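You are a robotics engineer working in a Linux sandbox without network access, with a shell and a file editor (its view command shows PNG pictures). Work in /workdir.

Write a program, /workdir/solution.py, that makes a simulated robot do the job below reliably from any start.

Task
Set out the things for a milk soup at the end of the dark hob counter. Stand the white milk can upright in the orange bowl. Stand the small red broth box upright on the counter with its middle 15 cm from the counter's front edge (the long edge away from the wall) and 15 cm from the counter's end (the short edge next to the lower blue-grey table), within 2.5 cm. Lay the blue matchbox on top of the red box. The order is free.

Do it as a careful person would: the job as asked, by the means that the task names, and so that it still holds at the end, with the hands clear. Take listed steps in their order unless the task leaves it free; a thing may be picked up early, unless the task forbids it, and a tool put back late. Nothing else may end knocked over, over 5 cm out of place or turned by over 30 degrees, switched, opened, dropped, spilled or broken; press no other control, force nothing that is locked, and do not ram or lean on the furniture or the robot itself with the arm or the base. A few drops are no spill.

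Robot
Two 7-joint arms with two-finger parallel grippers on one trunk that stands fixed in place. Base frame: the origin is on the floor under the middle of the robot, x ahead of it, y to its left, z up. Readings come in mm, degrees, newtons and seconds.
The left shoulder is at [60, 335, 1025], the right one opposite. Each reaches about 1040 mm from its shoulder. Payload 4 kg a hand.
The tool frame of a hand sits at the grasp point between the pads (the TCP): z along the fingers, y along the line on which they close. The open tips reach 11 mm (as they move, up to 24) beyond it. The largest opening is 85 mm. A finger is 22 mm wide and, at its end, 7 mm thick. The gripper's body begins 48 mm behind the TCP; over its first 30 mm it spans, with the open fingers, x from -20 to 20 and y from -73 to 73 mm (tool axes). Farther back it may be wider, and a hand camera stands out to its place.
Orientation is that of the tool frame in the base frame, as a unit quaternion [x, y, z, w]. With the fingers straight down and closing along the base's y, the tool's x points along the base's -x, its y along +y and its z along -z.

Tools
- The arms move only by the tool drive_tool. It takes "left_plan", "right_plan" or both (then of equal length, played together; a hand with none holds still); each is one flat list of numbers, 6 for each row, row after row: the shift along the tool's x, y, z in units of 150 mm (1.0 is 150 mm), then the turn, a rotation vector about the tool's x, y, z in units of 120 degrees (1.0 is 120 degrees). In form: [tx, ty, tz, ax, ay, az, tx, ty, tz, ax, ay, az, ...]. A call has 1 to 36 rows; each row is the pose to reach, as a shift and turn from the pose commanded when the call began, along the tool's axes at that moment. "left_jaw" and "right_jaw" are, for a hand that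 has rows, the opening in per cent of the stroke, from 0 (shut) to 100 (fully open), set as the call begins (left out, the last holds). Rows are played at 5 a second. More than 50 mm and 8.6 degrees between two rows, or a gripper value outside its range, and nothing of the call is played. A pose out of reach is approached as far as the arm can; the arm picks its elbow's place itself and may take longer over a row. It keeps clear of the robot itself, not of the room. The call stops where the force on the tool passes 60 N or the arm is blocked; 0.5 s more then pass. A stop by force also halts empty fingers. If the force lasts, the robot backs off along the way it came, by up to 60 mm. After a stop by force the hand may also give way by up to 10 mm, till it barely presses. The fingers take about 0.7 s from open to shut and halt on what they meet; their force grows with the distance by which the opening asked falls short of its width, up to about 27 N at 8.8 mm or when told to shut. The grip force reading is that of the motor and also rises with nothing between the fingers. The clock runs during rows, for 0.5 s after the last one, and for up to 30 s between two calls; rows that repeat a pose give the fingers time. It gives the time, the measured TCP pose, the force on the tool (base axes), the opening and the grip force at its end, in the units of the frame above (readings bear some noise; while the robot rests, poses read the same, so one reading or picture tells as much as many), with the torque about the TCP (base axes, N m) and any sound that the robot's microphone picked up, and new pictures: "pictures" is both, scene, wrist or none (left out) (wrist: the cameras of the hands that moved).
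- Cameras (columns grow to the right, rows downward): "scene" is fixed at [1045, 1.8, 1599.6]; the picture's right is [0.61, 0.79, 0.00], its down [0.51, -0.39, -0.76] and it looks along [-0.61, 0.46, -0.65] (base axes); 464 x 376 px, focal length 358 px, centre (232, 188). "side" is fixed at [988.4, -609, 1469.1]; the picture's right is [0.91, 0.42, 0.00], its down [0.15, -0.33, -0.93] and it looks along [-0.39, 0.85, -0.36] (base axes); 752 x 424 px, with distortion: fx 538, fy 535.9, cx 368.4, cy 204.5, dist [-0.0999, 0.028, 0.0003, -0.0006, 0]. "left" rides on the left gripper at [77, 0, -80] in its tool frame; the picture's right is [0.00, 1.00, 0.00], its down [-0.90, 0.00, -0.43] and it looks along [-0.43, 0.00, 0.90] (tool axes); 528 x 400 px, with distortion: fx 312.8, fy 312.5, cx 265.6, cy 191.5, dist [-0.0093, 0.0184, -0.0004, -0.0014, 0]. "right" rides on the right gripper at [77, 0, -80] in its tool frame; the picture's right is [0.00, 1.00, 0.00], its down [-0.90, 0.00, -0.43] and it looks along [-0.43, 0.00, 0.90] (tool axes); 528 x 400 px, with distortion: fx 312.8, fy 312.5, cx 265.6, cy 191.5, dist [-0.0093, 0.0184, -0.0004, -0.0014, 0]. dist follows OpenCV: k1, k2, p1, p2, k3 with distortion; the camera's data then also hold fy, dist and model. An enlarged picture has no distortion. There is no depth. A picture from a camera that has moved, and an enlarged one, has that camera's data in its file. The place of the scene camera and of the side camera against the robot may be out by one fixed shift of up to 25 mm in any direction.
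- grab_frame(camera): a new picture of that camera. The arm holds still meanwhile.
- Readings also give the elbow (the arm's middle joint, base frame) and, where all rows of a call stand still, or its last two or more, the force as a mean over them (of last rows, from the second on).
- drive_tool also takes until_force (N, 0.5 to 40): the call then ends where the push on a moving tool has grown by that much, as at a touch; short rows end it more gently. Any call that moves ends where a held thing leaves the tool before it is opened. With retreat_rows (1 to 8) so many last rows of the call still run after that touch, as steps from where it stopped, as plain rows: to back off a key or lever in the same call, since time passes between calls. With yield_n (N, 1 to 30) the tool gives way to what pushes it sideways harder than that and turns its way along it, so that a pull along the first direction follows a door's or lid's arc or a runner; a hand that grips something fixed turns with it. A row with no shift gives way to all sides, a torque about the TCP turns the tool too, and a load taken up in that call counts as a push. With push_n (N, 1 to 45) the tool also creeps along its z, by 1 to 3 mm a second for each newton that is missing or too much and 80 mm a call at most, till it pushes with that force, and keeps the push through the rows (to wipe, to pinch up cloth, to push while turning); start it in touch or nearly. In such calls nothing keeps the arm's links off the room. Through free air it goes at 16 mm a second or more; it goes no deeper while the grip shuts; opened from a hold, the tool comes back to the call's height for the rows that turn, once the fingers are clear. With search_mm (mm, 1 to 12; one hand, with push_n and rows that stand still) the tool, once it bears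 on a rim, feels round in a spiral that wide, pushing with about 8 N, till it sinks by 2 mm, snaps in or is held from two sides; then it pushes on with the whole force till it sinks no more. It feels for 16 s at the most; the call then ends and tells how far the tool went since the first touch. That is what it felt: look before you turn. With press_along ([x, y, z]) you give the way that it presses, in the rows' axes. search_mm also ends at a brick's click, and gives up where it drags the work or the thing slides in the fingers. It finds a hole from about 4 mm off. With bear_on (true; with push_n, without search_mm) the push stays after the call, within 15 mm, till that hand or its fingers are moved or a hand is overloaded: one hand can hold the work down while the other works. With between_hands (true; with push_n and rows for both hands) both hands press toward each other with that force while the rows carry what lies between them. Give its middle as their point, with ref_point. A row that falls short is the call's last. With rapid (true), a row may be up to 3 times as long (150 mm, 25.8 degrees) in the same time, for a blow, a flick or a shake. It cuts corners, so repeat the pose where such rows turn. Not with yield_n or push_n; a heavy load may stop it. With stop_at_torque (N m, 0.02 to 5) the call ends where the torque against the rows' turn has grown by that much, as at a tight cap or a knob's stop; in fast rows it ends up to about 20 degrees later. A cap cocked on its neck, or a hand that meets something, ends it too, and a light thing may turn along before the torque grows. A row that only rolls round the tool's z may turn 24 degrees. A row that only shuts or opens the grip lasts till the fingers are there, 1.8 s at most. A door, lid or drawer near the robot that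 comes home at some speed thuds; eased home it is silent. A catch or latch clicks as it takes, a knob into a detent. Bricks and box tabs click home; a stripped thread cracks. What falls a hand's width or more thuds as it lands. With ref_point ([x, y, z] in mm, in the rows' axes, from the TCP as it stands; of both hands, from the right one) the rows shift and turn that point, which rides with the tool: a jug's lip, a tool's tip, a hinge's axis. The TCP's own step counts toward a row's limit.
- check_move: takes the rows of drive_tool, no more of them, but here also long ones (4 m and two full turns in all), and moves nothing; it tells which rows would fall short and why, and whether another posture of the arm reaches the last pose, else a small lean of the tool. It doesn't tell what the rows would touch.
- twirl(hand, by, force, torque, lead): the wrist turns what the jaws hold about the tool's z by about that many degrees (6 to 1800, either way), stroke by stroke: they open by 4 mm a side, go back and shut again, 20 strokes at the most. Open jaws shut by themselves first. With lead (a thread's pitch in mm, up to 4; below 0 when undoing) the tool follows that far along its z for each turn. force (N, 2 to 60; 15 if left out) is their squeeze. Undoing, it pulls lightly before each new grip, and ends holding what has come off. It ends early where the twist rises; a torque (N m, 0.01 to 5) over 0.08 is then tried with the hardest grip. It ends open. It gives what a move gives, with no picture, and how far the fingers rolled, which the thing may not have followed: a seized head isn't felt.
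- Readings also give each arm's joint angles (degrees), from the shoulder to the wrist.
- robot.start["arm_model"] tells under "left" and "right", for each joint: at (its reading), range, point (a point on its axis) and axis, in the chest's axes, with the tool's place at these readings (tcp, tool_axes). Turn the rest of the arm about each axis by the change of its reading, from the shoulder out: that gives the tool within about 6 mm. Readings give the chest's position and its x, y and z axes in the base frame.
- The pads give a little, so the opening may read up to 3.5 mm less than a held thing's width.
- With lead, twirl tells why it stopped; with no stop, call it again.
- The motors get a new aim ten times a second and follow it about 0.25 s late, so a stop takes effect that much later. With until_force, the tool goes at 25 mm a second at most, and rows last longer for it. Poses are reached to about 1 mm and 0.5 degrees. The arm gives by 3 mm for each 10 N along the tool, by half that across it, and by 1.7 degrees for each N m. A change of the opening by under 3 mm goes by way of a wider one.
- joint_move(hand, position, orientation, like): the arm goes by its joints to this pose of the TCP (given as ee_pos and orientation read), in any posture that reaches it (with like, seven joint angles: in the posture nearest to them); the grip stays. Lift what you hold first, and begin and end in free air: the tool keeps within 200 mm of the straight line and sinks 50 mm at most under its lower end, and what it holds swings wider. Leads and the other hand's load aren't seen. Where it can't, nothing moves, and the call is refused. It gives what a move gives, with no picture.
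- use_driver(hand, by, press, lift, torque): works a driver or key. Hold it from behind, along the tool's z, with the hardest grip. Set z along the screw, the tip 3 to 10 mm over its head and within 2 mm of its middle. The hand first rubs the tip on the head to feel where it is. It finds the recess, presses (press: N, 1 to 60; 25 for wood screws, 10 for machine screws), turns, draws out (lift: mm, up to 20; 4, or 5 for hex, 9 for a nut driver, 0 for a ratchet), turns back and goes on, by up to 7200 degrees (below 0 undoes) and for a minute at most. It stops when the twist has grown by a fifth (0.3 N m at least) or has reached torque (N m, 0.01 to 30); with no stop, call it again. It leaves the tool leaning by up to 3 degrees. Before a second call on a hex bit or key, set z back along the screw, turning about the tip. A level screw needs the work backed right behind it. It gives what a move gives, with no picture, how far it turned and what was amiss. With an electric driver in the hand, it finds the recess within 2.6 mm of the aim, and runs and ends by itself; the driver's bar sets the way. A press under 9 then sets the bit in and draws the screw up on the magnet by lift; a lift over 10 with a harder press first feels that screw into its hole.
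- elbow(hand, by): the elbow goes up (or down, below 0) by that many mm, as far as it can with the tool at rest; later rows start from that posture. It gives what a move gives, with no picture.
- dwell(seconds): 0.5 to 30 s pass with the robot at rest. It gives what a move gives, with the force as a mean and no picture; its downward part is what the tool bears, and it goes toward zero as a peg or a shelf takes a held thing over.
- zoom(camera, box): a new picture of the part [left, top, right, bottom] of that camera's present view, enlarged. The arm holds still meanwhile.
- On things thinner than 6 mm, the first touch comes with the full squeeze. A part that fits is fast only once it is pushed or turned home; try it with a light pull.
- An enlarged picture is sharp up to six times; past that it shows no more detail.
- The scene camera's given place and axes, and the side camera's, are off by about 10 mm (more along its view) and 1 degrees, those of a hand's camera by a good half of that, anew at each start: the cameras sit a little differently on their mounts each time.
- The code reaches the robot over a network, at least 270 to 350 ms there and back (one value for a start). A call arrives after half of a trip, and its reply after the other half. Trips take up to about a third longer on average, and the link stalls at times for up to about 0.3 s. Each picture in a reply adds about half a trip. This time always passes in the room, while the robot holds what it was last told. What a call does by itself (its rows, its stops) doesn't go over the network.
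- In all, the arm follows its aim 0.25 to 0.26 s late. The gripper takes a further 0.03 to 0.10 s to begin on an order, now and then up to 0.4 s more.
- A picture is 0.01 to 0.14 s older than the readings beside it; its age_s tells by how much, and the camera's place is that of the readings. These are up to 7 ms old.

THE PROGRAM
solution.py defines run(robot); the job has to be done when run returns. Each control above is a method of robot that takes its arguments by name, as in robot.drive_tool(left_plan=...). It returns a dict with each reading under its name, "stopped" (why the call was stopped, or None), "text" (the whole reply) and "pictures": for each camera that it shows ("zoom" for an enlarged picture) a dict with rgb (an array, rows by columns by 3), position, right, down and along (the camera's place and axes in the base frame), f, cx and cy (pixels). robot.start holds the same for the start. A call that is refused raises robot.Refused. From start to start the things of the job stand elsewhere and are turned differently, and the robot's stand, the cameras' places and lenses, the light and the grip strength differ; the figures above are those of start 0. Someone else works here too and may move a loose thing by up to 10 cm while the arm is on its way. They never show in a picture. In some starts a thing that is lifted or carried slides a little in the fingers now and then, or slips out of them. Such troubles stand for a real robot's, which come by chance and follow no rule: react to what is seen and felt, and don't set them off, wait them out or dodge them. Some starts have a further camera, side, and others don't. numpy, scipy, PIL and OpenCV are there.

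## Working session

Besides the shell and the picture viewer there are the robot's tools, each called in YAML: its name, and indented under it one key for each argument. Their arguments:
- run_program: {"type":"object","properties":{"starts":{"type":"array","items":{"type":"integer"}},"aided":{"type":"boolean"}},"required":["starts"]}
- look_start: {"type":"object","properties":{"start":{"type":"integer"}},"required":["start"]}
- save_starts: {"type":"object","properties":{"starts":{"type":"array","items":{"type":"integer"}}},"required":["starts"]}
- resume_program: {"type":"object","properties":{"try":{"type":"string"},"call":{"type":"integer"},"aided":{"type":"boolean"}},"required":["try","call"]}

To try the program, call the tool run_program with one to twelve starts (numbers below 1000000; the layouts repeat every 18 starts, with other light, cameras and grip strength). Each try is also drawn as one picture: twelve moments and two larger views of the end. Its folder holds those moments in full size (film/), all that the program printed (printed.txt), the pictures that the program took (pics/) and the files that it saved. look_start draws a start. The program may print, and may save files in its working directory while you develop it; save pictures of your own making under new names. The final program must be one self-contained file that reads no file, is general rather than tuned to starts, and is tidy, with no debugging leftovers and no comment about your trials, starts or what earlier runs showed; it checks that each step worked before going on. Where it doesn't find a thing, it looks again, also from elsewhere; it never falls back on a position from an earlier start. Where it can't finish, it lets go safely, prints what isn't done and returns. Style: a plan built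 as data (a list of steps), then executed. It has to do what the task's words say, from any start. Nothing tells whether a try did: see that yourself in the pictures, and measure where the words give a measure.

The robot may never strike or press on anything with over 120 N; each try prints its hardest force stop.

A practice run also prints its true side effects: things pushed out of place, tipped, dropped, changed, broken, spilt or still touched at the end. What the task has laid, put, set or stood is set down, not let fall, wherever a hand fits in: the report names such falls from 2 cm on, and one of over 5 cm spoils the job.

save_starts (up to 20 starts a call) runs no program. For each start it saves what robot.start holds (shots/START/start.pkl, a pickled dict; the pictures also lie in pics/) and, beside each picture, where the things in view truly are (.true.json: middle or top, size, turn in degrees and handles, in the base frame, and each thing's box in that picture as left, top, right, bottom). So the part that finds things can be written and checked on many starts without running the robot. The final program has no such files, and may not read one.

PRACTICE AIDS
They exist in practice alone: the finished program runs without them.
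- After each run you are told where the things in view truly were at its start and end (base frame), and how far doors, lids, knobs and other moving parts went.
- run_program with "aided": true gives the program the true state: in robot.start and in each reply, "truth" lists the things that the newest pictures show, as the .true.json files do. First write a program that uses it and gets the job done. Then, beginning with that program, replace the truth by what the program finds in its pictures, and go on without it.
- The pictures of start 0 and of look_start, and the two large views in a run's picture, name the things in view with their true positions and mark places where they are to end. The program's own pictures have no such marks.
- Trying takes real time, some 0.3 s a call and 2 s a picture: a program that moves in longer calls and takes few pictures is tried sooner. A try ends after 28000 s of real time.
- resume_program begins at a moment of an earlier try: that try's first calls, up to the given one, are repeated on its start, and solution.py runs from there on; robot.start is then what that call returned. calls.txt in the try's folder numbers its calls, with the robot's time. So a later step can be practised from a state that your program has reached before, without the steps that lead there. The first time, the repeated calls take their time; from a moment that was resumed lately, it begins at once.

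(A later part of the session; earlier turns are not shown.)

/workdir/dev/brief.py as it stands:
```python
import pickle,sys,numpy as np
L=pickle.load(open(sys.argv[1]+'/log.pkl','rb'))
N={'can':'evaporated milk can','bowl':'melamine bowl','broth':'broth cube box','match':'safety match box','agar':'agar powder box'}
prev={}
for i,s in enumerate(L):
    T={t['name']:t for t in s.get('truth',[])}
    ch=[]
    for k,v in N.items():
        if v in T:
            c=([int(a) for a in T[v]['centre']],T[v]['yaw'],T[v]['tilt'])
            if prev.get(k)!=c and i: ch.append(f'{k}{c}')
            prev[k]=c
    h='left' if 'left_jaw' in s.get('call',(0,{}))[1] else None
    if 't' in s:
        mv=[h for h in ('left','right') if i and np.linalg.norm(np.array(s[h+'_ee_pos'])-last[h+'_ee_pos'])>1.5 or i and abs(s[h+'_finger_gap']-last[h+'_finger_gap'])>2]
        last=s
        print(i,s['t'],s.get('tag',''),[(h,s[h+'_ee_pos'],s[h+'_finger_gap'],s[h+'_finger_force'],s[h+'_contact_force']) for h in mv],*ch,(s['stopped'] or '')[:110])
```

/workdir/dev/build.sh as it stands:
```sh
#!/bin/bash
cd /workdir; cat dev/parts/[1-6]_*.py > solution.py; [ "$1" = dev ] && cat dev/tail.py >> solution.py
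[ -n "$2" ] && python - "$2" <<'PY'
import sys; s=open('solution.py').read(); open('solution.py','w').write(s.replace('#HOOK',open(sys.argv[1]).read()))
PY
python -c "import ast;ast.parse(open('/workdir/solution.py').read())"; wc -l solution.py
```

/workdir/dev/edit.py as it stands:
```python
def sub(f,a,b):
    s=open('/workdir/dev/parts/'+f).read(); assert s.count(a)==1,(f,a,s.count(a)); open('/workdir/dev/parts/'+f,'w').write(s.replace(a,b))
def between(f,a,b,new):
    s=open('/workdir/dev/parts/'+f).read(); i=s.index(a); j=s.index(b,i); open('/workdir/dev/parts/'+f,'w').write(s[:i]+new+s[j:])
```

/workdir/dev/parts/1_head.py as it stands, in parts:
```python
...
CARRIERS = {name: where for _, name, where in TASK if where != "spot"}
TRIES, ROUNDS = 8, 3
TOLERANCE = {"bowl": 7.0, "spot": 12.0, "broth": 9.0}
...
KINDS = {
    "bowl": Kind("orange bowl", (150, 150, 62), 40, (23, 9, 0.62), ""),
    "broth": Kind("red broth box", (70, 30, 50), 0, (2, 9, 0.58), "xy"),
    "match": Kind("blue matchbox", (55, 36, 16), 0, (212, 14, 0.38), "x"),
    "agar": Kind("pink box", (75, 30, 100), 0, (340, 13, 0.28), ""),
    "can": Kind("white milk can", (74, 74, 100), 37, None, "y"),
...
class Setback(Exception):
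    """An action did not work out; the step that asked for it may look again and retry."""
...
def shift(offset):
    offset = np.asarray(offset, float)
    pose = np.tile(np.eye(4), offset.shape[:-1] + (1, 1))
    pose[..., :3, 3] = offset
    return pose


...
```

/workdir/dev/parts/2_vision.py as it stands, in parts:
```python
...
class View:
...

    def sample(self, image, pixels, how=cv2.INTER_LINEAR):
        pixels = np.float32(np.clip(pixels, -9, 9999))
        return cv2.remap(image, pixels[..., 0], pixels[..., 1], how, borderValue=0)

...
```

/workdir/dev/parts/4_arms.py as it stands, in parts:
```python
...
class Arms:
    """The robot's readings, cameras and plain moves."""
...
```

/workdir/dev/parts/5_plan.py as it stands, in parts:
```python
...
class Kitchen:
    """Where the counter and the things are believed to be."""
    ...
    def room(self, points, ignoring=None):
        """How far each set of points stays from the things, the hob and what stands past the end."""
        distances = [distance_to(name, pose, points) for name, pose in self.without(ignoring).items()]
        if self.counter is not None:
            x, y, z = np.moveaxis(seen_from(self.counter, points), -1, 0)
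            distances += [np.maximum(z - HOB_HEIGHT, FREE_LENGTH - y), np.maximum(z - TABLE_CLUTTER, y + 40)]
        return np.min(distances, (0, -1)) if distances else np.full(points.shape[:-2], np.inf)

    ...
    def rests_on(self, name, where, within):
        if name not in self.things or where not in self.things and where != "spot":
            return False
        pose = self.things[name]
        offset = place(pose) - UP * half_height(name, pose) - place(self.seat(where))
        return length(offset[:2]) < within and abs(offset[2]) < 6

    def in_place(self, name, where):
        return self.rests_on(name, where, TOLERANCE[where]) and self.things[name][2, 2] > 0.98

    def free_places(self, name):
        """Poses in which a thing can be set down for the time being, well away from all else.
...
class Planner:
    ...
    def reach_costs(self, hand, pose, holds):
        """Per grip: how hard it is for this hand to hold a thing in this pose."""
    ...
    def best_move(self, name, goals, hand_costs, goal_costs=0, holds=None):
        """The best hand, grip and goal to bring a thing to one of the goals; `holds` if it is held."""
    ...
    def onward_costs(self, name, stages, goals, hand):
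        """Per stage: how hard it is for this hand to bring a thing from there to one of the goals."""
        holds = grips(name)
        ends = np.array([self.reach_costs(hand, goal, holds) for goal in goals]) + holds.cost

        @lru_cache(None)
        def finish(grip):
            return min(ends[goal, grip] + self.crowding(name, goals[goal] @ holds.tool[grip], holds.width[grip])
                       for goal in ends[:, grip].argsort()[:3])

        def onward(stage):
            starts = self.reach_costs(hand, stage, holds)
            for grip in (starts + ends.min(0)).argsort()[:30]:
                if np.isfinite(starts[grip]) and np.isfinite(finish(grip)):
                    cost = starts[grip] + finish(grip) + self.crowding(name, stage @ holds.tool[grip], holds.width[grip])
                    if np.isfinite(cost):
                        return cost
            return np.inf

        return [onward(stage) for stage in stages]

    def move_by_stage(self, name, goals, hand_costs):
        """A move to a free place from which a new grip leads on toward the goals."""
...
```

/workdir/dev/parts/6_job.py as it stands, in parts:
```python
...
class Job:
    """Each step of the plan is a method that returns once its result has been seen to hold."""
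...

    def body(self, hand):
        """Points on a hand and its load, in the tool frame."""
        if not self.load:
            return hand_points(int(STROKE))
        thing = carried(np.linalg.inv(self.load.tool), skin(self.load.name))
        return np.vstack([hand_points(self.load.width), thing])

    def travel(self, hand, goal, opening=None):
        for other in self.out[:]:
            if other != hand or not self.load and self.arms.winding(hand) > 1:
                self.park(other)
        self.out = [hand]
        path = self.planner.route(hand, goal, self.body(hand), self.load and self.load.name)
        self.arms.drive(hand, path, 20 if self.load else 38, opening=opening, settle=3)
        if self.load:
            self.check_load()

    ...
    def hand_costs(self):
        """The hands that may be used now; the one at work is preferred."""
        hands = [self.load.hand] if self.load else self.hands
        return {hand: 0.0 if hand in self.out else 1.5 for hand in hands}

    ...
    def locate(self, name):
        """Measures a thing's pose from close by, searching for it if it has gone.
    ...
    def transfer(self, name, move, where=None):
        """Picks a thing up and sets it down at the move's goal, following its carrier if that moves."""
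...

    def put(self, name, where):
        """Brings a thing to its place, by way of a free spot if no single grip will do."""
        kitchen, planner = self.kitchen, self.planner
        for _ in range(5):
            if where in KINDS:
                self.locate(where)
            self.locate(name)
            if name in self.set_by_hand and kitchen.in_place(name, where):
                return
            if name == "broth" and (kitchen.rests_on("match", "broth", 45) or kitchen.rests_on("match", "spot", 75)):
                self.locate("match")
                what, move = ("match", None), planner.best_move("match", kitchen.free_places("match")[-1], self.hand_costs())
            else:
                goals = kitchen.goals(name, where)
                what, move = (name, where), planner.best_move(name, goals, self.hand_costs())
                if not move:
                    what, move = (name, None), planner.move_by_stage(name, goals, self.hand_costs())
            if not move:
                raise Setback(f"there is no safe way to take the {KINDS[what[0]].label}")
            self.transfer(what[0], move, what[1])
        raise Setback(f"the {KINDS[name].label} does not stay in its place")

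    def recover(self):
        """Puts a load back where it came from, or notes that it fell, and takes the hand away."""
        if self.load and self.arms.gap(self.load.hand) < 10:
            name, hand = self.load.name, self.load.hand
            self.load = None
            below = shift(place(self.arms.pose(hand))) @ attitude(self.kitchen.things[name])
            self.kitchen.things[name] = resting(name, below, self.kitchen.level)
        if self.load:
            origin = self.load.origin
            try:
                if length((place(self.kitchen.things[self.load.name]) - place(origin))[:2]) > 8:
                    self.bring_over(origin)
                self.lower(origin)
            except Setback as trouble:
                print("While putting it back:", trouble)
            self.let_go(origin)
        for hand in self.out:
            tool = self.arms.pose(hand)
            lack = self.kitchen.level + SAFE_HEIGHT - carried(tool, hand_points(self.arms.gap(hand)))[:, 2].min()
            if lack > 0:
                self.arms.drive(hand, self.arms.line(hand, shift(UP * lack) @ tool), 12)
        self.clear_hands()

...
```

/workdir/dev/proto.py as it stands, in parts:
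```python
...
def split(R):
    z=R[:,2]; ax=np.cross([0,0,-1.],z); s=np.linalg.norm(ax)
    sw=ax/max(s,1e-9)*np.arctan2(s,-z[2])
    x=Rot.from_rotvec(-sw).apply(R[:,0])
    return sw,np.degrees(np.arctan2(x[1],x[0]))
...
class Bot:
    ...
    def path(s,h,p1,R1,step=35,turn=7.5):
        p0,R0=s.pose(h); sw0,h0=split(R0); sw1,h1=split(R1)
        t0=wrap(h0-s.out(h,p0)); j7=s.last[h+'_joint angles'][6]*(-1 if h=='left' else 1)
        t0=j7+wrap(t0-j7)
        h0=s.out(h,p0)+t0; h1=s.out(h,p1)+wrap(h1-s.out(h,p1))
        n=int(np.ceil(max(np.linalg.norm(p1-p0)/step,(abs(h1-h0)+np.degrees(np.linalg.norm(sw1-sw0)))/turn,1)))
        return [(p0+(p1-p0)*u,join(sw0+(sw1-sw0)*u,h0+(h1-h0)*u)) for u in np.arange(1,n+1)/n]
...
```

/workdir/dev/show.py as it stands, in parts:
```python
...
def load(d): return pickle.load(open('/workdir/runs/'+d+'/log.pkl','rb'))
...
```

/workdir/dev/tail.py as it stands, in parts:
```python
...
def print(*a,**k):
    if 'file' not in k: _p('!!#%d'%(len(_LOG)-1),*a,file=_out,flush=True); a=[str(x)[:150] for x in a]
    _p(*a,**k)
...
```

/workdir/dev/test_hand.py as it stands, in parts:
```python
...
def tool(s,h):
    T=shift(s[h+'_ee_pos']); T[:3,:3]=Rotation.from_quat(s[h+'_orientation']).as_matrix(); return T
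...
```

View /workdir/runs/013_start17007/film.png

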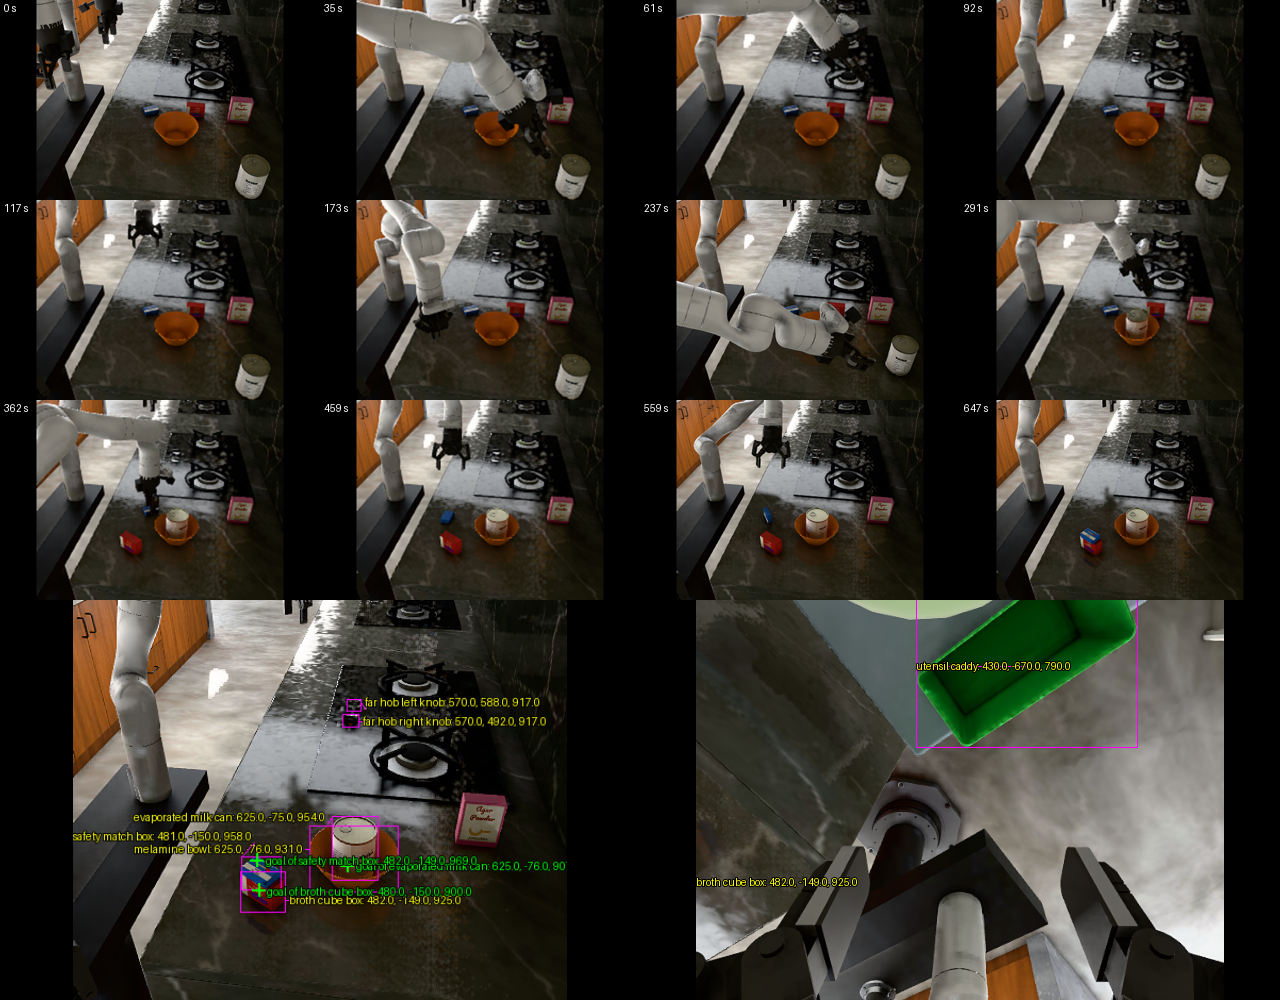

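```bash
cd /workdir; python - <<'EOF'
import glob,pickle
n=0
for f in sorted(glob.glob('shots/*/start.pkl')):
    s=pickle.load(open(f,'rb')); n+=1
    if 'side' not in s['pictures']: print('no side',f)
print(n,'shots'); 
import os
print(sorted(int(x) for x in os.listdir('shots') if x.isdigit()))
print([d for d in sorted(os.listdir('runs')) if not glob.glob('runs/'+d+'/pics/*side*')])
EOF
cat dev/test_guess.py; df -h /workdir | tail -1
```

```text
18 shots
[0, 1, 2, 3, 4, 5, 6, 7, 8, 9, 10, 11, 12, 13, 14, 15, 16, 17]
[]
import sys; sys.path.insert(0,'/workdir/dev')
from show import *
N={'can':'evaporated milk can','bowl':'melamine bowl','broth':'broth cube box','match':'safety match box','agar':'agar powder box'}
for d in sorted(glob.glob('runs/'+sys.argv[1]+'_*')):
    L=load(d[5:]); I=[i for i,r in enumerate(L) if i and r.get('pictures') and 'find_things' in r['stack']]
    T={}
    for r in L[:60]:
        for t in r.get('truth') or []: T.setdefault(t['name'],t)
    j=Job(Fake(L)); V={state(L,i)[1].camera:state(L,i)[1] for i in I}; j.arms.view=V.get; j.find_things()
    print(d[5:].ljust(14),len(V),' '.join('%s %s'%(n,'%3.0f'%length(place(j.kitchen.things[n])-T[N[n]]['centre']) if n in j.kitchen.things and N[n] in T else '---') for n in KINDS),flush=True)
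/dev/vda        252G  5.0G   77G   7% /
```

save_starts:
  starts: [20011,31234,45678,52345,68901,77777,81112,93456,104729,223344,350001,471234,500002,612345,734561,856789,912345,999998,123457,271828]

```text
shots/20011: start.pkl, pics/000_scene.true.json, pics/000_right.true.json, pics/000_left.true.json, pics/000_side.true.json
shots/31234: start.pkl, pics/000_scene.true.json, pics/000_right.true.json, pics/000_left.true.json, pics/000_side.true.json
shots/45678: start.pkl, pics/000_scene.true.json, pics/000_right.true.json, pics/000_left.true.json, pics/000_side.true.json
shots/52345: start.pkl, pics/000_scene.true.json, pics/000_right.true.json, pics/000_left.true.json, pics/000_side.true.json
shots/68901: start.pkl, pics/000_scene.true.json, pics/000_right.true.json, pics/000_left.true.json, pics/000_side.true.json
shots/77777: start.pkl, pics/000_scene.true.json, pics/000_right.true.json, pics/000_left.true.json, pics/000_side.true.json
shots/81112: start.pkl, pics/000_scene.true.json, pics/000_right.true.json, pics/000_left.true.json, pics/000_side.true.json
shots/93456: start.pkl, pics/000_scene.true.json, pics/000_right.true.json, pics/000_left.true.json, pics/000_side.true.json
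shots/104729: start.pkl, pics/000_scene.true.json, pics/000_right.true.json, pics/000_left.true.json, pics/000_side.true.json
shots/223344: start.pkl, pics/000_scene.true.json, pics/000_right.true.json, pics/000_left.true.json, pics/000_side.true.json
shots/350001: start.pkl, pics/000_scene.true.json, pics/000_right.true.json, pics/000_left.true.json, pics/000_side.true.json
shots/471234: start.pkl, pics/000_scene.true.json, pics/000_right.true.json, pics/000_left.true.json, pics/000_side.true.json
shots/500002: start.pkl, pics/000_scene.true.json, pics/000_right.true.json, pics/000_left.true.json, pics/000_side.true.json
shots/612345: start.pkl, pics/000_scene.true.json, pics/000_right.true.json, pics/000_left.true.json, pics/000_side.true.json
shots/734561: start.pkl, pics/000_scene.true.json, pics/000_right.true.json, pics/000_left.true.json, pics/000_side.true.json
shots/856789: start.pkl, pics/000_scene.true.json, pics/000_right.true.json, pics/000_left.true.json, pics/000_side.true.json
shots/912345: start.pkl, pics/000_scene.true.json, pics/000_right.true.json, pics/000_left.true.json, pics/000_side.true.json
shots/999998: start.pkl, pics/000_scene.true.json, pics/000_right.true.json, pics/000_left.true.json, pics/000_side.true.json
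shots/123457: start.pkl, pics/000_scene.true.json, pics/000_right.true.json, pics/000_left.true.json, pics/000_side.true.json
shots/271828: start.pkl, pics/000_scene.true.json, pics/000_right.true.json, pics/000_left.true.json, pics/000_side.true.json
```

```bash
cd /workdir; dev/build.sh; awk 'length>120{print FILENAME": "FNR": "length}' dev/parts/*; python -m pyflakes solution.py 2>&1 | head; python - <<'EOF'
import ast,re,collections
s=open('/workdir/solution.py').read(); t=ast.parse(s)
names=[]
for n in ast.walk(t):
    if isinstance(n,(ast.FunctionDef,ast.ClassDef)): names.append(n.name)
for n in t.body:
    if isinstance(n,ast.Assign):
        for x in ast.walk(n):
            if isinstance(x,ast.Name) and isinstance(x.ctx,ast.Store): names.append(x.id)
print([n for n in names if len(re.findall(r'\b'+n+r'\b',s))<2])
# unused locals
for f in ast.walk(t):
    if isinstance(f,ast.FunctionDef):
        st={x.id for x in ast.walk(f) if isinstance(x,ast.Name) and isinstance(x.ctx,ast.Store)}|{a.arg for a in f.args.args}
        ld={x.id for x in ast.walk(f) if isinstance(x,ast.Name) and isinstance(x.ctx,ast.Load)}
        if st-ld-{'_'}: print(f.name,st-ld-{'_'})
print(len(re.findall(r'\n\n\n\n',s)))
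EOF
grep -n '#' solution.py | grep -v -e '-----' | cut -c1-170
```

```text
1384 solution.py
dev/parts/5_plan.py: 289: 121
dev/parts/6_job.py: 302: 125
python3.13: No module named pyflakes
[]
sample {'self'}
room {'x'}
body {'hand'}
1
19:SPOT = (150.0, 150.0)  # the broth box's middle, from the front edge and from the end
21:# The plan: each step is a method of Job with its arguments.
29:# Ways to look with a hand camera: distance, slant from the vertical and roll.
36:# size: length, width and height. foot: a round thing's radius at its foot.
37:# colour: hue, its spread and the least saturation. tips: the axes it can tip over about.
47:USUAL_WORKTOP = 900.0  # only the first guess of a height that is then measured
49:FREE_LENGTH = 460.0  # bare counter between the end and the hob
51:TABLE_CLUTTER = 115.0  # how far the things on the lower table may rise above the counter
52:SAFE_HEIGHT = 135.0  # an empty hand travels this high, over all things wherever they stand
53:CARRY_HEIGHT, CARRY_MARGIN = 22.0, 12.0  # a load travels this far over the counter and from things
54:SAG_ALLOWANCE = 15.0  # and higher by this over things, in case it slides down in the fingers
61:SHUT_TIPS = 24.0  # how far the shut fingertips reach beyond the tool point
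64:HAND_CORNERS = np.array([[-46, 0, -82], [-66, 0, -92], [108, 0, -70]])  # nearest the counter when the hand leans
251:# match: how well the visible outline agrees with the picture. seen: the share that is visible.
255:MOUNT_DOUBT = 22.0  # how far along its view a camera may sit from its given place
451:    if name == "match":  # the top bears a label, the underside is plain blue
457:    elif name == "broth":  # each broad face has a white strip at its left end
462:    else:  # a toppled can points away from where it stood
517:ROBOT_FRONT = 240.0  # no counter can begin nearer to the robot's middle than this
552:    pairs = count * (count - 0.9)  # a view paired with itself counts a tenth
794:        if now[2, 2] < -0.5:  # what lies upside down is turned over in two halves
850:Grips = namedtuple("Grips", "tool width cost")  # tool: the tool's pose in the thing's frame
898:        self.failed = []  # tool poses of moves that went wrong; others are tried first
1029:        self.hands, self.out = list(HANDS), list(HANDS)  # fit for work; not parked
1035:    # ---- getting about
1071:    # ---- looking
1211:    # ---- handling
1372:    for _ in range(ROUNDS):  # the round in which nothing has to be lifted is the final check
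```

```bash
cd /workdir/dev; cat > /tmp/e4.py <<'EOF'
import sys,re; sys.path.insert(0,'/workdir/dev')
from edit import *
between('5_plan.py','        def onward(stage):','        return [onward(stage)','''        def onward(stage):
            starts = self.reach_costs(hand, stage, holds)
            for grip in (starts + ends.min(0)).argsort()[:30]:
                if np.isfinite(starts[grip]) and np.isfinite(finish(grip)):
                    crowding = self.crowding(name, stage @ holds.tool[grip], holds.width[grip])
                    if np.isfinite(crowding):
                        return starts[grip] + crowding + finish(grip)
            return np.inf

''')
sub('5_plan.py','x, y, z = np.moveaxis(','_, y, z = np.moveaxis(')
sub('2_vision.py','''    def sample(self, image, pixels, how=cv2.INTER_LINEAR):
''','''    @staticmethod
    def sample(image, pixels, how=cv2.INTER_LINEAR):
''')
s=open('parts/6_job.py').read()
s=s.replace('def body(self, hand):','def body(self):').replace('self.body(hand)','self.body()').replace('"""Points on a hand and its load','"""Points on the hand at work and on its load')
open('parts/6_job.py','w').write(s)
between('6_job.py','    def put(self','    def recover(','''    def next_move(self, name, where):
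        """Which thing to move next so that this one gets to its place, how, and onto what."""
        kitchen, planner = self.kitchen, self.planner
        if name == "broth" and (kitchen.rests_on("match", "broth", 45) or kitchen.rests_on("match", "spot", 75)):
            self.locate("match")
            return "match", planner.best_move("match", kitchen.free_places("match")[-1], self.hand_costs()), None
        goals = kitchen.goals(name, where)
        move = planner.best_move(name, goals, self.hand_costs())
        if move:
            return name, move, where
        return name, planner.move_by_stage(name, goals, self.hand_costs()), None

    def put(self, name, where):
        """Brings a thing to its place, by way of free spots if no single grip will do."""
        for _ in range(MOVES):
            if where in KINDS:
                self.locate(where)
            self.locate(name)
            if name in self.set_by_hand and self.kitchen.in_place(name, where):
                return
            thing, move, onto = self.next_move(name, where)
            if not move:
                raise Setback(f"there is no safe way to take the {KINDS[thing].label}")
            self.transfer(thing, move, onto)
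        raise Setback(f"the {KINDS[name].label} does not stay in its place")

''')
sub('1_head.py','TRIES, ROUNDS = 8, 3','TRIES, MOVES, ROUNDS = 8, 6, 3  # tries per step, moves per try, rounds through the task')
for f in ('1_head.py','2_vision.py','3_corner.py','4_arms.py','5_plan.py','6_job.py'):
    s=open('parts/'+f).read().strip('\n')+'\n'
    if f[0]!='1': s='\n\n'+s
    open('parts/'+f,'w').write(s)
EOF
python /tmp/e4.py; ./build.sh; cd ..; awk 'length>120{print FILENAME": "FNR": "length}' solution.py; python -c "
import re;s=open('solution.py').read();print(len(re.findall(r'\n\n\n\n',s)))"
cat > dev/hook_late.py <<'EOF'
import os as _os
_S=int(_os.getcwd().split('start')[-1]); _MODE=_S//1000
_ai=Arms.__init__
def _ai2(self,robot):
    _ai(self,robot); self.fixed_cameras=['scene']
Arms.__init__=_ai2
_seat=Kitchen.seat; _OFF={'on':True}
def _seat2(self,where):
    s=_seat(self,where)
    if _OFF['on'] and _MODE==19 and where=='spot': return s@shift((30,45,0))
    return s
Kitchen.seat=_seat2
_goals=Kitchen.goals
def _goals2(self,name,where):
    g=_goals(self,name,where)
    if _MODE==21 and name=='can' and _OFF['on']: _OFF['on']=False; return shift((9,-8,0))@g
    if _MODE==22 and name=='match' and _OFF['on']: _OFF['on']=False; return _seat(self,where)@shift((0,13,0))@np.linalg.inv(_seat(self,where))@g
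    return g
Kitchen.goals=_goals2
_put=Job.put
def _put2(self,name,where):
    _put(self,name,where)
    if name=='match': _OFF['on']=False
Job.put=_put2
EOF
dev/build.sh dev dev/hook_late.py
```

```text
1388 solution.py
0
1477 solution.py
```

run_program:
  starts: [19001,19004,19012,21003,21011,22002,22013,23005]
  aided: true

```text
start 19001: the program ran to its end; ended at 605 s after 202 calls; force stops 0; side effects: none; picture: runs/015_start19001/film.png
truly, at the start (base frame, mm): evaporated milk can middle [861.0, -127.0, 950.0], turned -3.0 degrees; melamine bowl middle [652.0, -178.0, 931.0], turned -66.0 degrees; broth cube box middle [548.0, 28.0, 925.0], turned 180.0 degrees; hob counter end top top [620.0, -70.0, 900.0], turned 180.0 degrees; safety match box middle [397.0, 8.0, 908.0], turned 159.0 degrees
truly, at the end (base frame, mm): evaporated milk can middle [653.0, -177.0, 954.0], turned -18.0 degrees; melamine bowl middle [652.0, -178.0, 931.0], turned -66.0 degrees; broth cube box middle [481.0, -149.0, 925.0], turned -150.0 degrees; hob counter end top top [620.0, -70.0, 900.0], turned 180.0 degrees; safety match box middle [481.0, -147.0, 958.0], turned -150.0 degrees; far hob right knob middle [570.0, 491.0, 917.0], turned to 0.0 degrees (shut 0.0, open 160.0); utensil caddy middle [430.0, -670.0, 790.0], turned 180.0 degrees
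truly, parts that move: far hob right knob turns from 0 (shut) to 160 (open) degrees: 0 at the start, 0 to 0 on the way, 0 at the end
Done: the can stands in the bowl, the broth box on its spot and the matchbox lies on top.

start 19004: the program ran to its end; ended at 534 s after 186 calls; force stops 0; side effects: none; picture: runs/015_start19004/film.png
truly, at the start (base frame, mm): evaporated milk can middle [865.0, -31.0, 950.0], turned -102.0 degrees; melamine bowl middle [625.0, -54.0, 931.0], turned -113.0 degrees; broth cube box middle [598.0, 174.0, 925.0], turned -180.0 degrees; hob counter end top top [620.0, 30.0, 900.0], turned -180.0 degrees; safety match box middle [444.0, 146.0, 908.0], turned -143.0 degrees
truly, at the end (base frame, mm): evaporated milk can middle [623.0, -52.0, 954.0], turned -117.0 degrees; melamine bowl middle [624.0, -52.0, 931.0], turned -113.0 degrees; broth cube box middle [483.0, -48.0, 925.0], turned 135.0 degrees; hob counter end top top [620.0, 30.0, 900.0], turned -180.0 degrees; safety match box middle [485.0, -48.0, 958.0], turned 135.0 degrees; far hob right knob middle [570.0, 592.0, 917.0], turned to 0.0 degrees (shut 0.0, open 160.0); far hob left knob middle [570.0, 688.0, 917.0], turned to 0.0 degrees (shut 0.0, open 160.0); utensil caddy middle [430.0, -570.0, 790.0], turned -180.0 degrees; mesh food cover middle [740.0, -630.0, 868.0], turned -180.0 degrees
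truly, parts that move: far hob right knob turns from 0 (shut) to 160 (open) degrees: 0 at the start, 0 to 0 on the way, 0 at the end; far hob left knob turns from 0 (shut) to 160 (open) degrees: 0 at the start, 0 to 0 on the way, 0 at the end
Done: the can stands in the bowl, the broth box on its spot and the matchbox lies on top.

start 19012: the program ran to its end; ended at 591 s after 200 calls; force stops 0; side effects: none; picture: runs/015_start19012/film.png
truly, at the start (base frame, mm): evaporated milk can middle [860.0, 89.0, 950.0], turned 43.0 degrees; melamine bowl middle [673.0, 23.0, 931.0], turned -44.0 degrees; broth cube box middle [541.0, 214.0, 925.0], turned 180.0 degrees; hob counter end top top [620.0, 30.0, 900.0], turned 180.0 degrees; safety match box middle [430.0, 235.0, 908.0], turned 180.0 degrees
truly, at the end (base frame, mm): evaporated milk can middle [672.0, 20.0, 954.0], turned 11.0 degrees; melamine bowl middle [672.0, 21.0, 931.0], turned -44.0 degrees; broth cube box middle [484.0, -49.0, 925.0], turned -150.0 degrees; hob counter end top top [620.0, 30.0, 900.0], turned 180.0 degrees; safety match box middle [483.0, -48.0, 958.0], turned -150.0 degrees; utensil caddy middle [430.0, -570.0, 790.0], turned 180.0 degrees; mesh food cover middle [740.0, -630.0, 868.0], turned 180.0 degrees
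truly, parts that move: far hob right knob turns from 0 (shut) to 160 (open) degrees: 0 at the start, 0 to 0 on the way, 0 at the end; far hob left knob turns from 0 (shut) to 160 (open) degrees: 0 at the start, 0 to 0 on the way, 0 at the end
Setback in put can bowl: the white milk can has moved
Done: the can stands in the bowl, the broth box on its spot and the matchbox lies on top.

start 21003: the program ran to its end; ended at 450 s after 142 calls; force stops 0; side effects: none; picture: runs/015_start21003/film.png
truly, at the start (base frame, mm): evaporated milk can middle [848.0, -253.0, 950.0], turned 119.0 degrees; melamine bowl middle [624.0, -77.0, 931.0], turned -106.0 degrees; broth cube box middle [687.0, 62.0, 925.0], turned -180.0 degrees; hob counter end top top [620.0, -70.0, 900.0], turned -180.0 degrees; safety match box middle [513.0, 57.0, 908.0], turned 28.0 degrees
truly, at the end (base frame, mm): evaporated milk can middle [634.0, -85.0, 954.0], turned 119.0 degrees; melamine bowl middle [633.0, -85.0, 931.0], turned -106.0 degrees; broth cube box middle [486.0, -151.0, 925.0], turned 135.0 degrees; hob counter end top top [620.0, -70.0, 900.0], turned -180.0 degrees; safety match box middle [486.0, -152.0, 958.0], turned -45.0 degrees; far hob left knob middle [570.0, 588.0, 917.0], turned to 0.0 degrees (shut 0.0, open 160.0); far hob right knob middle [570.0, 492.0, 917.0], turned to 0.0 degrees (shut 0.0, open 160.0); utensil caddy middle [430.0, -670.0, 790.0], turned -180.0 degrees
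truly, parts that move: far hob right knob turns from 0 (shut) to 160 (open) degrees: 0 at the start, 0 to 0 on the way, 0 at the end; far hob left knob turns from 0 (shut) to 160 (open) degrees: 0 at the start, 0 to 0 on the way, 0 at the end
Setback in put broth spot: the fingers met something on the way to the red broth box
Done: the can stands in the bowl, the broth box on its spot and the matchbox lies on top.

start 21011: the program ran to its end; ended at 432 s after 134 calls; force stops 0; side effects: none; picture: runs/015_start21011/film.png
truly, at the start (base frame, mm): evaporated milk can middle [916.0, -47.0, 950.0], turned 112.0 degrees; melamine bowl middle [547.0, 46.0, 931.0], turned 102.0 degrees; broth cube box middle [678.0, 165.0, 925.0], turned 180.0 degrees; hob counter end top top [670.0, -20.0, 900.0], turned 180.0 degrees; safety match box middle [480.0, 165.0, 908.0], turned 180.0 degrees
truly, at the end (base frame, mm): evaporated milk can middle [558.0, 36.0, 954.0], turned 87.0 degrees; melamine bowl middle [558.0, 37.0, 931.0], turned 99.0 degrees; broth cube box middle [534.0, -99.0, 925.0], turned 105.0 degrees; hob counter end top top [670.0, -20.0, 900.0], turned 180.0 degrees; safety match box middle [532.0, -100.0, 958.0], turned 104.0 degrees; far hob right knob middle [620.0, 541.0, 917.0], turned to 0.0 degrees (shut 0.0, open 160.0); far hob left knob middle [620.0, 638.0, 917.0], turned to 0.0 degrees (shut 0.0, open 160.0); utensil caddy middle [480.0, -620.0, 790.0], turned 180.0 degrees
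truly, parts that move: far hob right knob turns from 0 (shut) to 160 (open) degrees: 0 at the start, 0 to 0 on the way, 0 at the end; far hob left knob turns from 0 (shut) to 160 (open) degrees: 0 at the start, 0 to 0 on the way, 0 at the end
Done: the can stands in the bowl, the broth box on its spot and the matchbox lies on top.

start 22002: the program ran to its end; ended at 457 s after 142 calls; force stops 0; side effects: none; picture: runs/015_start22002/film.png
truly, at the start (base frame, mm): evaporated milk can middle [911.0, -61.0, 950.0], turned 8.0 degrees; melamine bowl middle [757.0, -63.0, 931.0], turned 11.0 degrees; broth cube box middle [637.0, 128.0, 925.0], turned 180.0 degrees; hob counter end top top [670.0, -20.0, 900.0], turned 180.0 degrees; safety match box middle [520.0, 113.0, 908.0], turned -78.0 degrees
truly, at the end (base frame, mm): evaporated milk can middle [757.0, -63.0, 954.0], turned 23.0 degrees; melamine bowl middle [757.0, -63.0, 931.0], turned 11.0 degrees; broth cube box middle [530.0, -97.0, 925.0], turned 180.0 degrees; hob counter end top top [670.0, -20.0, 900.0], turned 180.0 degrees; safety match box middle [530.0, -98.0, 958.0], turned 0.0 degrees; far hob right knob middle [620.0, 541.0, 917.0], turned to 0.0 degrees (shut 0.0, open 160.0); far hob left knob middle [620.0, 638.0, 917.0], turned to 0.0 degrees (shut 0.0, open 160.0); utensil caddy middle [480.0, -620.0, 790.0], turned 180.0 degrees
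truly, parts that move: far hob right knob turns from 0 (shut) to 160 (open) degrees: 0 at the start, 0 to 0 on the way, 0 at the end; far hob left knob turns from 0 (shut) to 160 (open) degrees: 0 at the start, 0 to 0 on the way, 0 at the end
Setback in put match broth: the blue matchbox has moved
Done: the can stands in the bowl, the broth box on its spot and the matchbox lies on top.

start 22013: the program ran to its end; ended at 486 s after 158 calls; force stops 0; side effects: none; picture: runs/015_start22013/film.png
truly, at the start (base frame, mm): evaporated milk can middle [819.0, -119.0, 950.0], turned -15.0 degrees; melamine bowl middle [608.0, -45.0, 931.0], turned -81.0 degrees; broth cube box middle [560.0, 72.0, 925.0], turned 180.0 degrees; hob counter end top top [620.0, -70.0, 900.0], turned 180.0 degrees; safety match box middle [392.0, 45.0, 908.0], turned -17.0 degrees; far hob right knob middle [570.0, 491.0, 917.0], turned to 0.0 degrees (shut 0.0, open 160.0)
truly, at the end (base frame, mm): evaporated milk can middle [608.0, -44.0, 954.0], turned 0.0 degrees; melamine bowl middle [608.0, -45.0, 931.0], turned -81.0 degrees; broth cube box middle [482.0, -148.0, 925.0], turned 135.0 degrees; safety match box middle [483.0, -148.0, 958.0], turned -45.0 degrees; far hob left knob middle [570.0, 588.0, 917.0], turned to 0.0 degrees (shut 0.0, open 160.0); far hob right knob middle [570.0, 491.0, 917.0], turned to 0.0 degrees (shut 0.0, open 160.0); utensil caddy middle [430.0, -670.0, 790.0], turned 180.0 degrees
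truly, parts that move: far hob right knob turns from 0 (shut) to 160 (open) degrees: 0 at the start, 0 to 0 on the way, 0 at the end; far hob left knob turns from 0 (shut) to 160 (open) degrees: 0 at the start, 0 to 0 on the way, 0 at the end
Setback in put broth spot: the red broth box has moved
Done: the can stands in the bowl, the broth box on its spot and the matchbox lies on top.

start 23005: the program ran to its end; ended at 430 s after 139 calls; force stops 0; side effects: none; picture: runs/015_start23005/film.png
truly, at the start (base frame, mm): evaporated milk can middle [723.0, -200.0, 950.0], turned 150.0 degrees; melamine bowl middle [855.0, -43.0, 931.0], turned 102.0 degrees; broth cube box middle [744.0, 89.0, 925.0], turned 180.0 degrees; hob counter end top top [620.0, -20.0, 900.0], turned 180.0 degrees; safety match box middle [626.0, 109.0, 908.0], turned -71.0 degrees; utensil caddy middle [430.0, -620.0, 790.0], turned 180.0 degrees; far hob right knob middle [570.0, 541.0, 917.0], turned to 0.0 degrees (shut 0.0, open 160.0)
truly, at the end (base frame, mm): evaporated milk can middle [854.0, -43.0, 954.0], turned 165.0 degrees; melamine bowl middle [855.0, -43.0, 931.0], turned 102.0 degrees; broth cube box middle [481.0, -100.0, 925.0], turned 150.0 degrees; hob counter end top top [620.0, -20.0, 900.0], turned 180.0 degrees; safety match box middle [482.0, -101.0, 958.0], turned -31.0 degrees; far hob right knob middle [570.0, 541.0, 917.0], turned to 0.0 degrees (shut 0.0, open 160.0); far hob left knob middle [570.0, 638.0, 917.0], turned to 0.0 degrees (shut 0.0, open 160.0); utensil caddy middle [430.0, -620.0, 790.0], turned 180.0 degrees
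truly, parts that move: far hob right knob turns from 0 (shut) to 160 (open) degrees: 0 at the start, 0 to 0 on the way, 0 at the end; far hob left knob turns from 0 (shut) to 160 (open) degrees: 0 at the start, 0 to 0 on the way, 0 at the end
Setback in put broth spot: the red broth box has moved
Done: the can stands in the bowl, the broth box on its spot and the matchbox lies on top.
```

```bash
cd /workdir; ls runs | grep -e '^014' ; ls -la runs/014* 2>/dev/null | head -30; cat runs/015_start21003/out.txt | cut -c1-220; python dev/brief.py runs/015_start21003 | sed -n '1,200p' | grep -n -i -B6 -A10 'asked' | tail -90 | cut -c1-220
```

```text
   corner [ 329.5 -328.5  900. ] support 0.40 0.31
#7 t23 find_things ([('bowl', 'err [  4.1 -24.1   0. ] up1.0/0'), ('broth', 'err [  4.  -20.1   0. ] up1.0/0'), ('match', 'err [ -0.6 -20.8   0. ] up1.0/0'), ('agar', '[856.2  28.3 950. ] up1.0'), ('can', 'err [  4.2 -26
#9 t33 locate ('can', 'right', 'err [1.8 2.8 0. ] up1.0/0') cpu1.6
#11 t39 locate ('bowl', 'right', 'err [0.9 3.4 0. ] up1.0/0') cpu1.5
#13 t44 locate ('broth', 'right', 'err [0.4 4.8 0. ] up1.0/0') cpu1.2
#15 t48 locate ('match', 'right', 'err [-0.1  4.1  0. ] up1.0/0') cpu1.0
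#42 t139 calibrate (['left', 'right'], 16, '902.0') cpu33.5
   corner [ 332.5 -295.5  902. ] support 0.91 0.53
   corner [ 332.5 -298.5  902. ] support 0.89 0.41
   corner [ 332.5 -298.5  902. ] support 0.90 0.46
#48 t166 find_corner (3, 'corner err [2.5 1.5 2. ] 0.0') cpu9.0
#52 t188 feel_counter ('899.9', {'left': array([ 4.3,  0.2, -8.7,  0.3,  0.4,  0.4]), 'right': array([ 2.5,  2.3,  3.3, -0. , -0.1,  0.4])}, [('bowl', 'err [-1.  -0.1 -0.1] up1.0/0'), ('broth', 'err [-1.  -0.2 -0.1] up1.
#54 t197 locate ('bowl', 'left', 'err [-1.2 -0.1 -0.1] up1.0/0') cpu1.2
#57 t208 locate ('can', 'right', 'err [-1.7  0.9 -0.1] up1.0/0') cpu1.6
#57 t208 best_move can right w74 tilt 38>38 off [-1.8  0.5 26.4] strain 0.0 0.1 crowd 0.0 0.0 cpu0.1
#62 t220 sag 0 cpu0.0
#65 t226 sag -8 cpu0.0
#70 t241 lower -0.2 cpu0.0
#76 t256 locate ('bowl', 'right', 'err [-1.7  0.4 -0.1] up1.0/0') cpu3.2
#78 t261 locate ('can', 'right', 'err [-1.   0.2 -0.1] up1.0/0') cpu2.1
#80 t266 locate ('broth', 'right', 'err [-1.   0.8 -0.1] up1.0/0') cpu1.4
#80 t266 best_move broth right w30 tilt 30>30 off [-3.   0.   5.2] strain 0.1 0.2 crowd 0.0 0.0 cpu0.5
!!#83 Setback in put broth spot: the fingers met something on the way to the red broth box
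#86 t289 recover  cpu0.0
#90 t300 locate ('broth', 'right', 'err [-0.9  0.5 -0.1] up1.0/0') cpu2.7
#90 t300 best_move broth left w30 tilt 10>10 off [ 3.9  0.  22.2] strain 0.0 0.0 crowd 0.0 0.0 cpu0.3
#95 t320 sag 2 cpu0.0
#98 t326 sag 2 cpu0.0
#101 t338 lower -1.6 cpu0.0
#105 t346 locate ('broth', 'left', 'err [ 0.2 -0.2 -0.1] up1.0/0') cpu1.1
#107 t350 locate ('broth', 'left', 'err [ 0.2 -0.2 -0.1] up1.0/0') cpu1.1
#109 t357 locate ('match', 'left', 'err [ 0.  -0.7 -0.1] up1.0/0') cpu1.1
#109 t357 best_move match right w36 tilt -0>-0 off [ 0. -0. 24.] strain 0.0 0.2 crowd 0.0 1.8 cpu0.5
#116 t381 sag 0 cpu0.0
#119 t387 sag 0 cpu0.0
#124 t399 lower -0.0 cpu0.0
#129 t415 locate ('broth', 'left', 'err [ 0.2 -0.2 -0.1] up1.0/0') cpu1.5
#131 t419 locate ('match', 'left', 'err [-1.2 -0.8 -0.1] up1.0/0') cpu1.3
#133 t424 locate ('bowl', 'left', 'err [-1.   0.7 -0.1] up1.0/0') cpu1.6
#135 t428 locate ('can', 'left', 'err [-0.7 -0.8 -0.1] up1.0/0') cpu2.3
#137 t434 locate ('broth', 'left', 'err [ 0.2 -0.5 -0.1] up1.0/0') cpu1.2
#139 t438 locate ('broth', 'left', 'err [-0.8 -0.5 -0.1] up1.0/0') cpu1.3
#141 t442 locate ('match', 'left', 'err [-1.  -0.8 -0.1] up1.0/0') cpu1.3
!!#142 Done: the can stands in the bowl, the broth box on its spot and the matchbox lies on top.
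peak MB 248 cpu 89
26-41 139.0  [('left', [588.6, 20.1, 1123.9], 85.0, 0.0, [-0.3, -0.3, -0.8])] 
27-43 159.4  [('left', [452.2, -108.8, 1170.4], 85.0, 0.1, [0.0, -0.4, 0.2])] 
28-45 162.8  [('left', [332.7, -161.9, 1172.9], 85.0, 0.1, [0.3, -0.7, -0.3])] 
29-47 166.2  [('left', [401.7, -45.9, 1187.6], 85.0, 0.1, [-0.1, -0.3, 0.0])] 
30-49 176.3  [('left', [432.6, -147.7, 993.6], 0.0, 18.9, [1.1, 0.1, 0.9])] 
31-50 180.2  [('left', [432.6, -149.2, 938.0], 0.0, 19.4, [0.1, -0.4, 0.7])] 
32:51 184.9  [('left', [432.5, -150.3, 923.9], 0.0, 19.0, [0.3, -0.1, 0.9])] stopped in row 19 (left hand): the force on the tool changed by as much as was asked; the commanded pose now l
33-52 187.7  [('left', [432.9, -147.6, 966.3], 0.0, 19.2, [0.1, 0.4, -0.8])] 
34-53 196.8  [('left', [525.9, -6.5, 1080.4], 85.4, 0.1, [-0.2, 0.3, -0.3])] 
35-55 203.5  [('left', [412.0, 582.6, 1157.9], 85.4, 0.1, [-0.3, 0.8, -0.1])] 
36-56 208.0  [('right', [726.6, -265.5, 1099.2], 85.0, 0.0, [-0.2, 0.4, 0.5])] 
37-59 213.9  [('right', [813.9, -244.1, 1051.5], 85.0, 0.1, [0.4, 0.0, -0.6])] 
38-61 220.2  [('right', [844.2, -250.8, 975.6], 85.0, 0.1, [0.4, -0.5, 0.1])] 
39-63 223.6  [('right', [844.2, -251.2, 975.9], 73.2, 25.3, [-0.8, -1.0, -0.8])] can([848, -252, 950], 119.0, 0) 
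40-64 226.1  [('right', [844.0, -250.6, 996.4], 73.2, 24.8, [-0.3, -0.4, -3.6])] can([848, -252, 970], 119.0, 0) 
41-66 232.4  [('right', [630.5, -85.6, 1046.7], 73.2, 24.5, [0.7, 0.2, -3.6])] can([635, -87, 1021], 119.0, 0) 
42-69 237.6  [('right', [629.4, -84.4, 991.2], 73.2, 25.3, [0.1, 0.3, -3.4])] can([634, -86, 965], 119.0, 0) bowl([628, -82, 931], -106.0, 0) 
43:70 241.1  [('right', [630.2, -84.2, 980.1], 73.2, 24.5, [-0.3, 1.2, -2.4])] can([634, -85, 954], 119.0, 0) bowl([633, -85, 931], -106.0, 0) stopped in row 12 (right hand): the force on the tool changed by as much as w
44-71 243.3  [('right', [629.8, -84.5, 979.9], 85.2, 0.1, [-1.0, -0.7, -0.3])] 
45-72 246.2  [('right', [600.0, -75.0, 1054.9], 85.2, 0.1, [0.8, 0.4, -0.4])] 
46-73 250.0  [('right', [512.3, -127.6, 1080.8], 85.2, 0.0, [-0.9, -0.1, 0.8])] 
47-75 255.6  [('right', [486.1, -93.8, 1057.7], 85.2, 0.0, [0.5, -0.4, 0.3])] 
48-77 261.0  [('right', [519.0, -135.4, 1101.8], 85.2, 0.2, [-0.8, -0.1, 0.0])] 
49-79 266.4  [('right', [583.6, -3.6, 1073.9], 85.2, 0.0, [-1.3, -0.6, -0.7])] 
50-81 272.5  [('right', [658.2, 65.3, 1009.8], 48.3, 0.0, [-0.1, -0.7, -0.4])] 
51:83 276.8  [('right', [670.5, 64.0, 973.7], 48.3, 0.4, [-1.1, 0.1, 0.7])] broth([645, 103, 925], 177.0, 0) stopped in row 12 (right hand): the force on the tool changed by as much as was asked; the commanded pose now 
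52-84 280.3  [('right', [669.4, 62.8, 1058.3], 48.3, 0.0, [-0.3, 0.1, 0.5])] 
53-85 285.9  [('right', [407.4, -578.9, 1162.1], 48.3, 0.1, [-0.1, 0.7, 0.8])] 
54-86 289.2  [('right', [411.9, -582.3, 1159.7], 48.3, 0.0, [0.0, 0.0, -0.3])] 
55-87 294.8  [('right', [582.9, -2.9, 1074.0], 85.0, 0.1, [0.7, 0.3, 0.2])] 
56-89 300.0  [('right', [565.2, -17.2, 1051.1], 85.0, 0.0, [-0.1, -0.3, 0.3])] 
57-91 307.8  [('right', [414.4, -580.0, 1160.6], 85.0, 0.1, [0.3, 0.3, -0.9])] 
58-92 312.9  [('left', [632.6, 103.5, 1033.2], 48.3, 0.0, [-1.3, 0.0, -0.1])] 
59-94 319.5  [('left', [638.1, 104.4, 945.3], 48.3, 0.0, [0.9, -0.1, -0.5])] 
60-96 322.9  [('left', [638.1, 104.3, 945.5], 29.7, 25.4, [-0.1, 0.7, 0.1])] broth([645, 104, 925], 177.0, 0) 
61-97 325.5  [('left', [638.9, 105.1, 967.5], 29.7, 25.7, [-0.7, 0.5, -0.6])] broth([646, 105, 947], 177.0, 0) 
62-99 332.1  [('left', [478.9, -146.6, 969.2], 29.7, 24.3, [0.5, -0.3, 0.4])] broth([484, -152, 949], 135.0, 0) 
63-100 334.2  [('left', [480.6, -145.8, 958.0], 29.7, 25.0, [0.1, 0.0, -0.5])] broth([486, -151, 938], 135.0, 0) 
64:101 337.7  [('left', [480.4, -145.6, 945.5], 29.7, 24.4, [-0.5, -0.1, -0.5])] broth([486, -151, 925], 135.0, 0) stopped in row 13 (left hand): the force on the tool changed by as much as was asked; the commanded pose 
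65-102 340.0  [('left', [480.5, -145.7, 945.6], 48.3, 0.0, [0.9, 0.2, 0.0])] broth([485, -151, 925], 135.0, 0) 
66-103 343.0  [('left', [473.8, -138.9, 1029.1], 48.3, 0.0, [0.9, 0.8, -0.2])] 
67-104 346.1  [('left', [402.8, -59.7, 1075.4], 85.1, 0.0, [-0.3, 0.2, 0.7])] 
68-106 350.0  [('left', [404.5, -60.4, 1075.4], 85.1, 0.1, [-0.1, 0.3, -0.7])] 
69-108 356.6  [('left', [395.5, 27.7, 1057.9], 85.1, 0.1, [0.4, 0.0, 0.0])] 
70-111 365.1  [('left', [410.7, 582.3, 1158.9], 85.1, 0.1, [-0.4, 0.7, 0.3])] 
71-112 367.8  [('left', [411.9, 581.3, 1159.7], 85.1, 0.1, [0.7, 0.0, 0.1])] 
72-113 373.9  [('right', [512.5, 58.6, 1017.4], 54.6, 0.1, [-0.6, -0.1, -0.2])] 
73-115 380.7  [('right', [514.2, 54.0, 931.8], 54.6, 0.1, [-0.3, 0.2, 0.4])] 
74-117 384.3  [('right', [514.1, 54.0, 932.0], 35.8, 23.9, [-0.1, 0.2, 0.4])] match([515, 54, 908], 28.0, 0) 
75-118 386.9  [('right', [513.5, 53.7, 953.6], 35.8, 24.3, [0.3, 1.0, 0.2])] match([514, 54, 930], 28.0, 0) 
76-120 391.9  [('right', [486.3, -152.2, 1013.2], 35.8, 24.8, [0.7, -0.1, 0.5])] match([487, -153, 989], -45.0, 0) 
77-123 396.5  [('right', [484.2, -150.0, 991.5], 35.8, 24.5, [0.6, 0.7, -0.4])] match([485, -151, 968], -46.0, 0) 
78:124 399.4  [('right', [485.0, -151.0, 981.9], 35.8, 24.7, [0.2, 0.7, 1.0])] broth([486, -151, 925], 135.0, 0) match([486, -151, 958], -45.0, 0) stopped in row 10 (right hand): the force on the tool changed by as much 
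79-125 401.9  [('right', [485.7, -152.4, 981.9], 54.2, 0.0, [1.0, 0.6, 0.4])] match([486, -152, 958], -45.0, 0) 
80-126 405.0  [('right', [485.1, -149.6, 1068.2], 54.2, 0.0, [0.0, 0.5, -0.4])] 
81-127 409.4  [('right', [411.2, -582.7, 1159.1], 54.2, 0.0, [0.1, -0.5, 0.4])] 
82-128 415.2  [('left', [403.4, -58.7, 1074.4], 85.1, 0.1, [0.9, -0.5, 0.3])] 
83-130 419.4  [('left', [405.8, -62.2, 1109.1], 85.1, 0.0, [0.5, 0.7, -0.5])] 
84-132 424.1  [('left', [535.6, -15.5, 1078.6], 85.1, 0.0, [0.1, 0.4, 0.2])] 
85-134 428.5  [('left', [533.5, -13.9, 1105.4], 85.1, 0.0, [-0.2, 0.2, -0.4])] 
86-136 434.2  [('left', [405.7, -62.8, 1073.9], 85.1, 0.1, [0.5, -0.5, -0.6])] 
87-138 438.2  [('left', [405.2, -61.5, 1074.9], 85.1, 0.1, [0.3, 0.7, -0.2])] 
88-140 442.4  [('left', [405.5, -61.6, 1108.4], 85.1, 0.1, [0.5, 1.0, -1.4])] 
```

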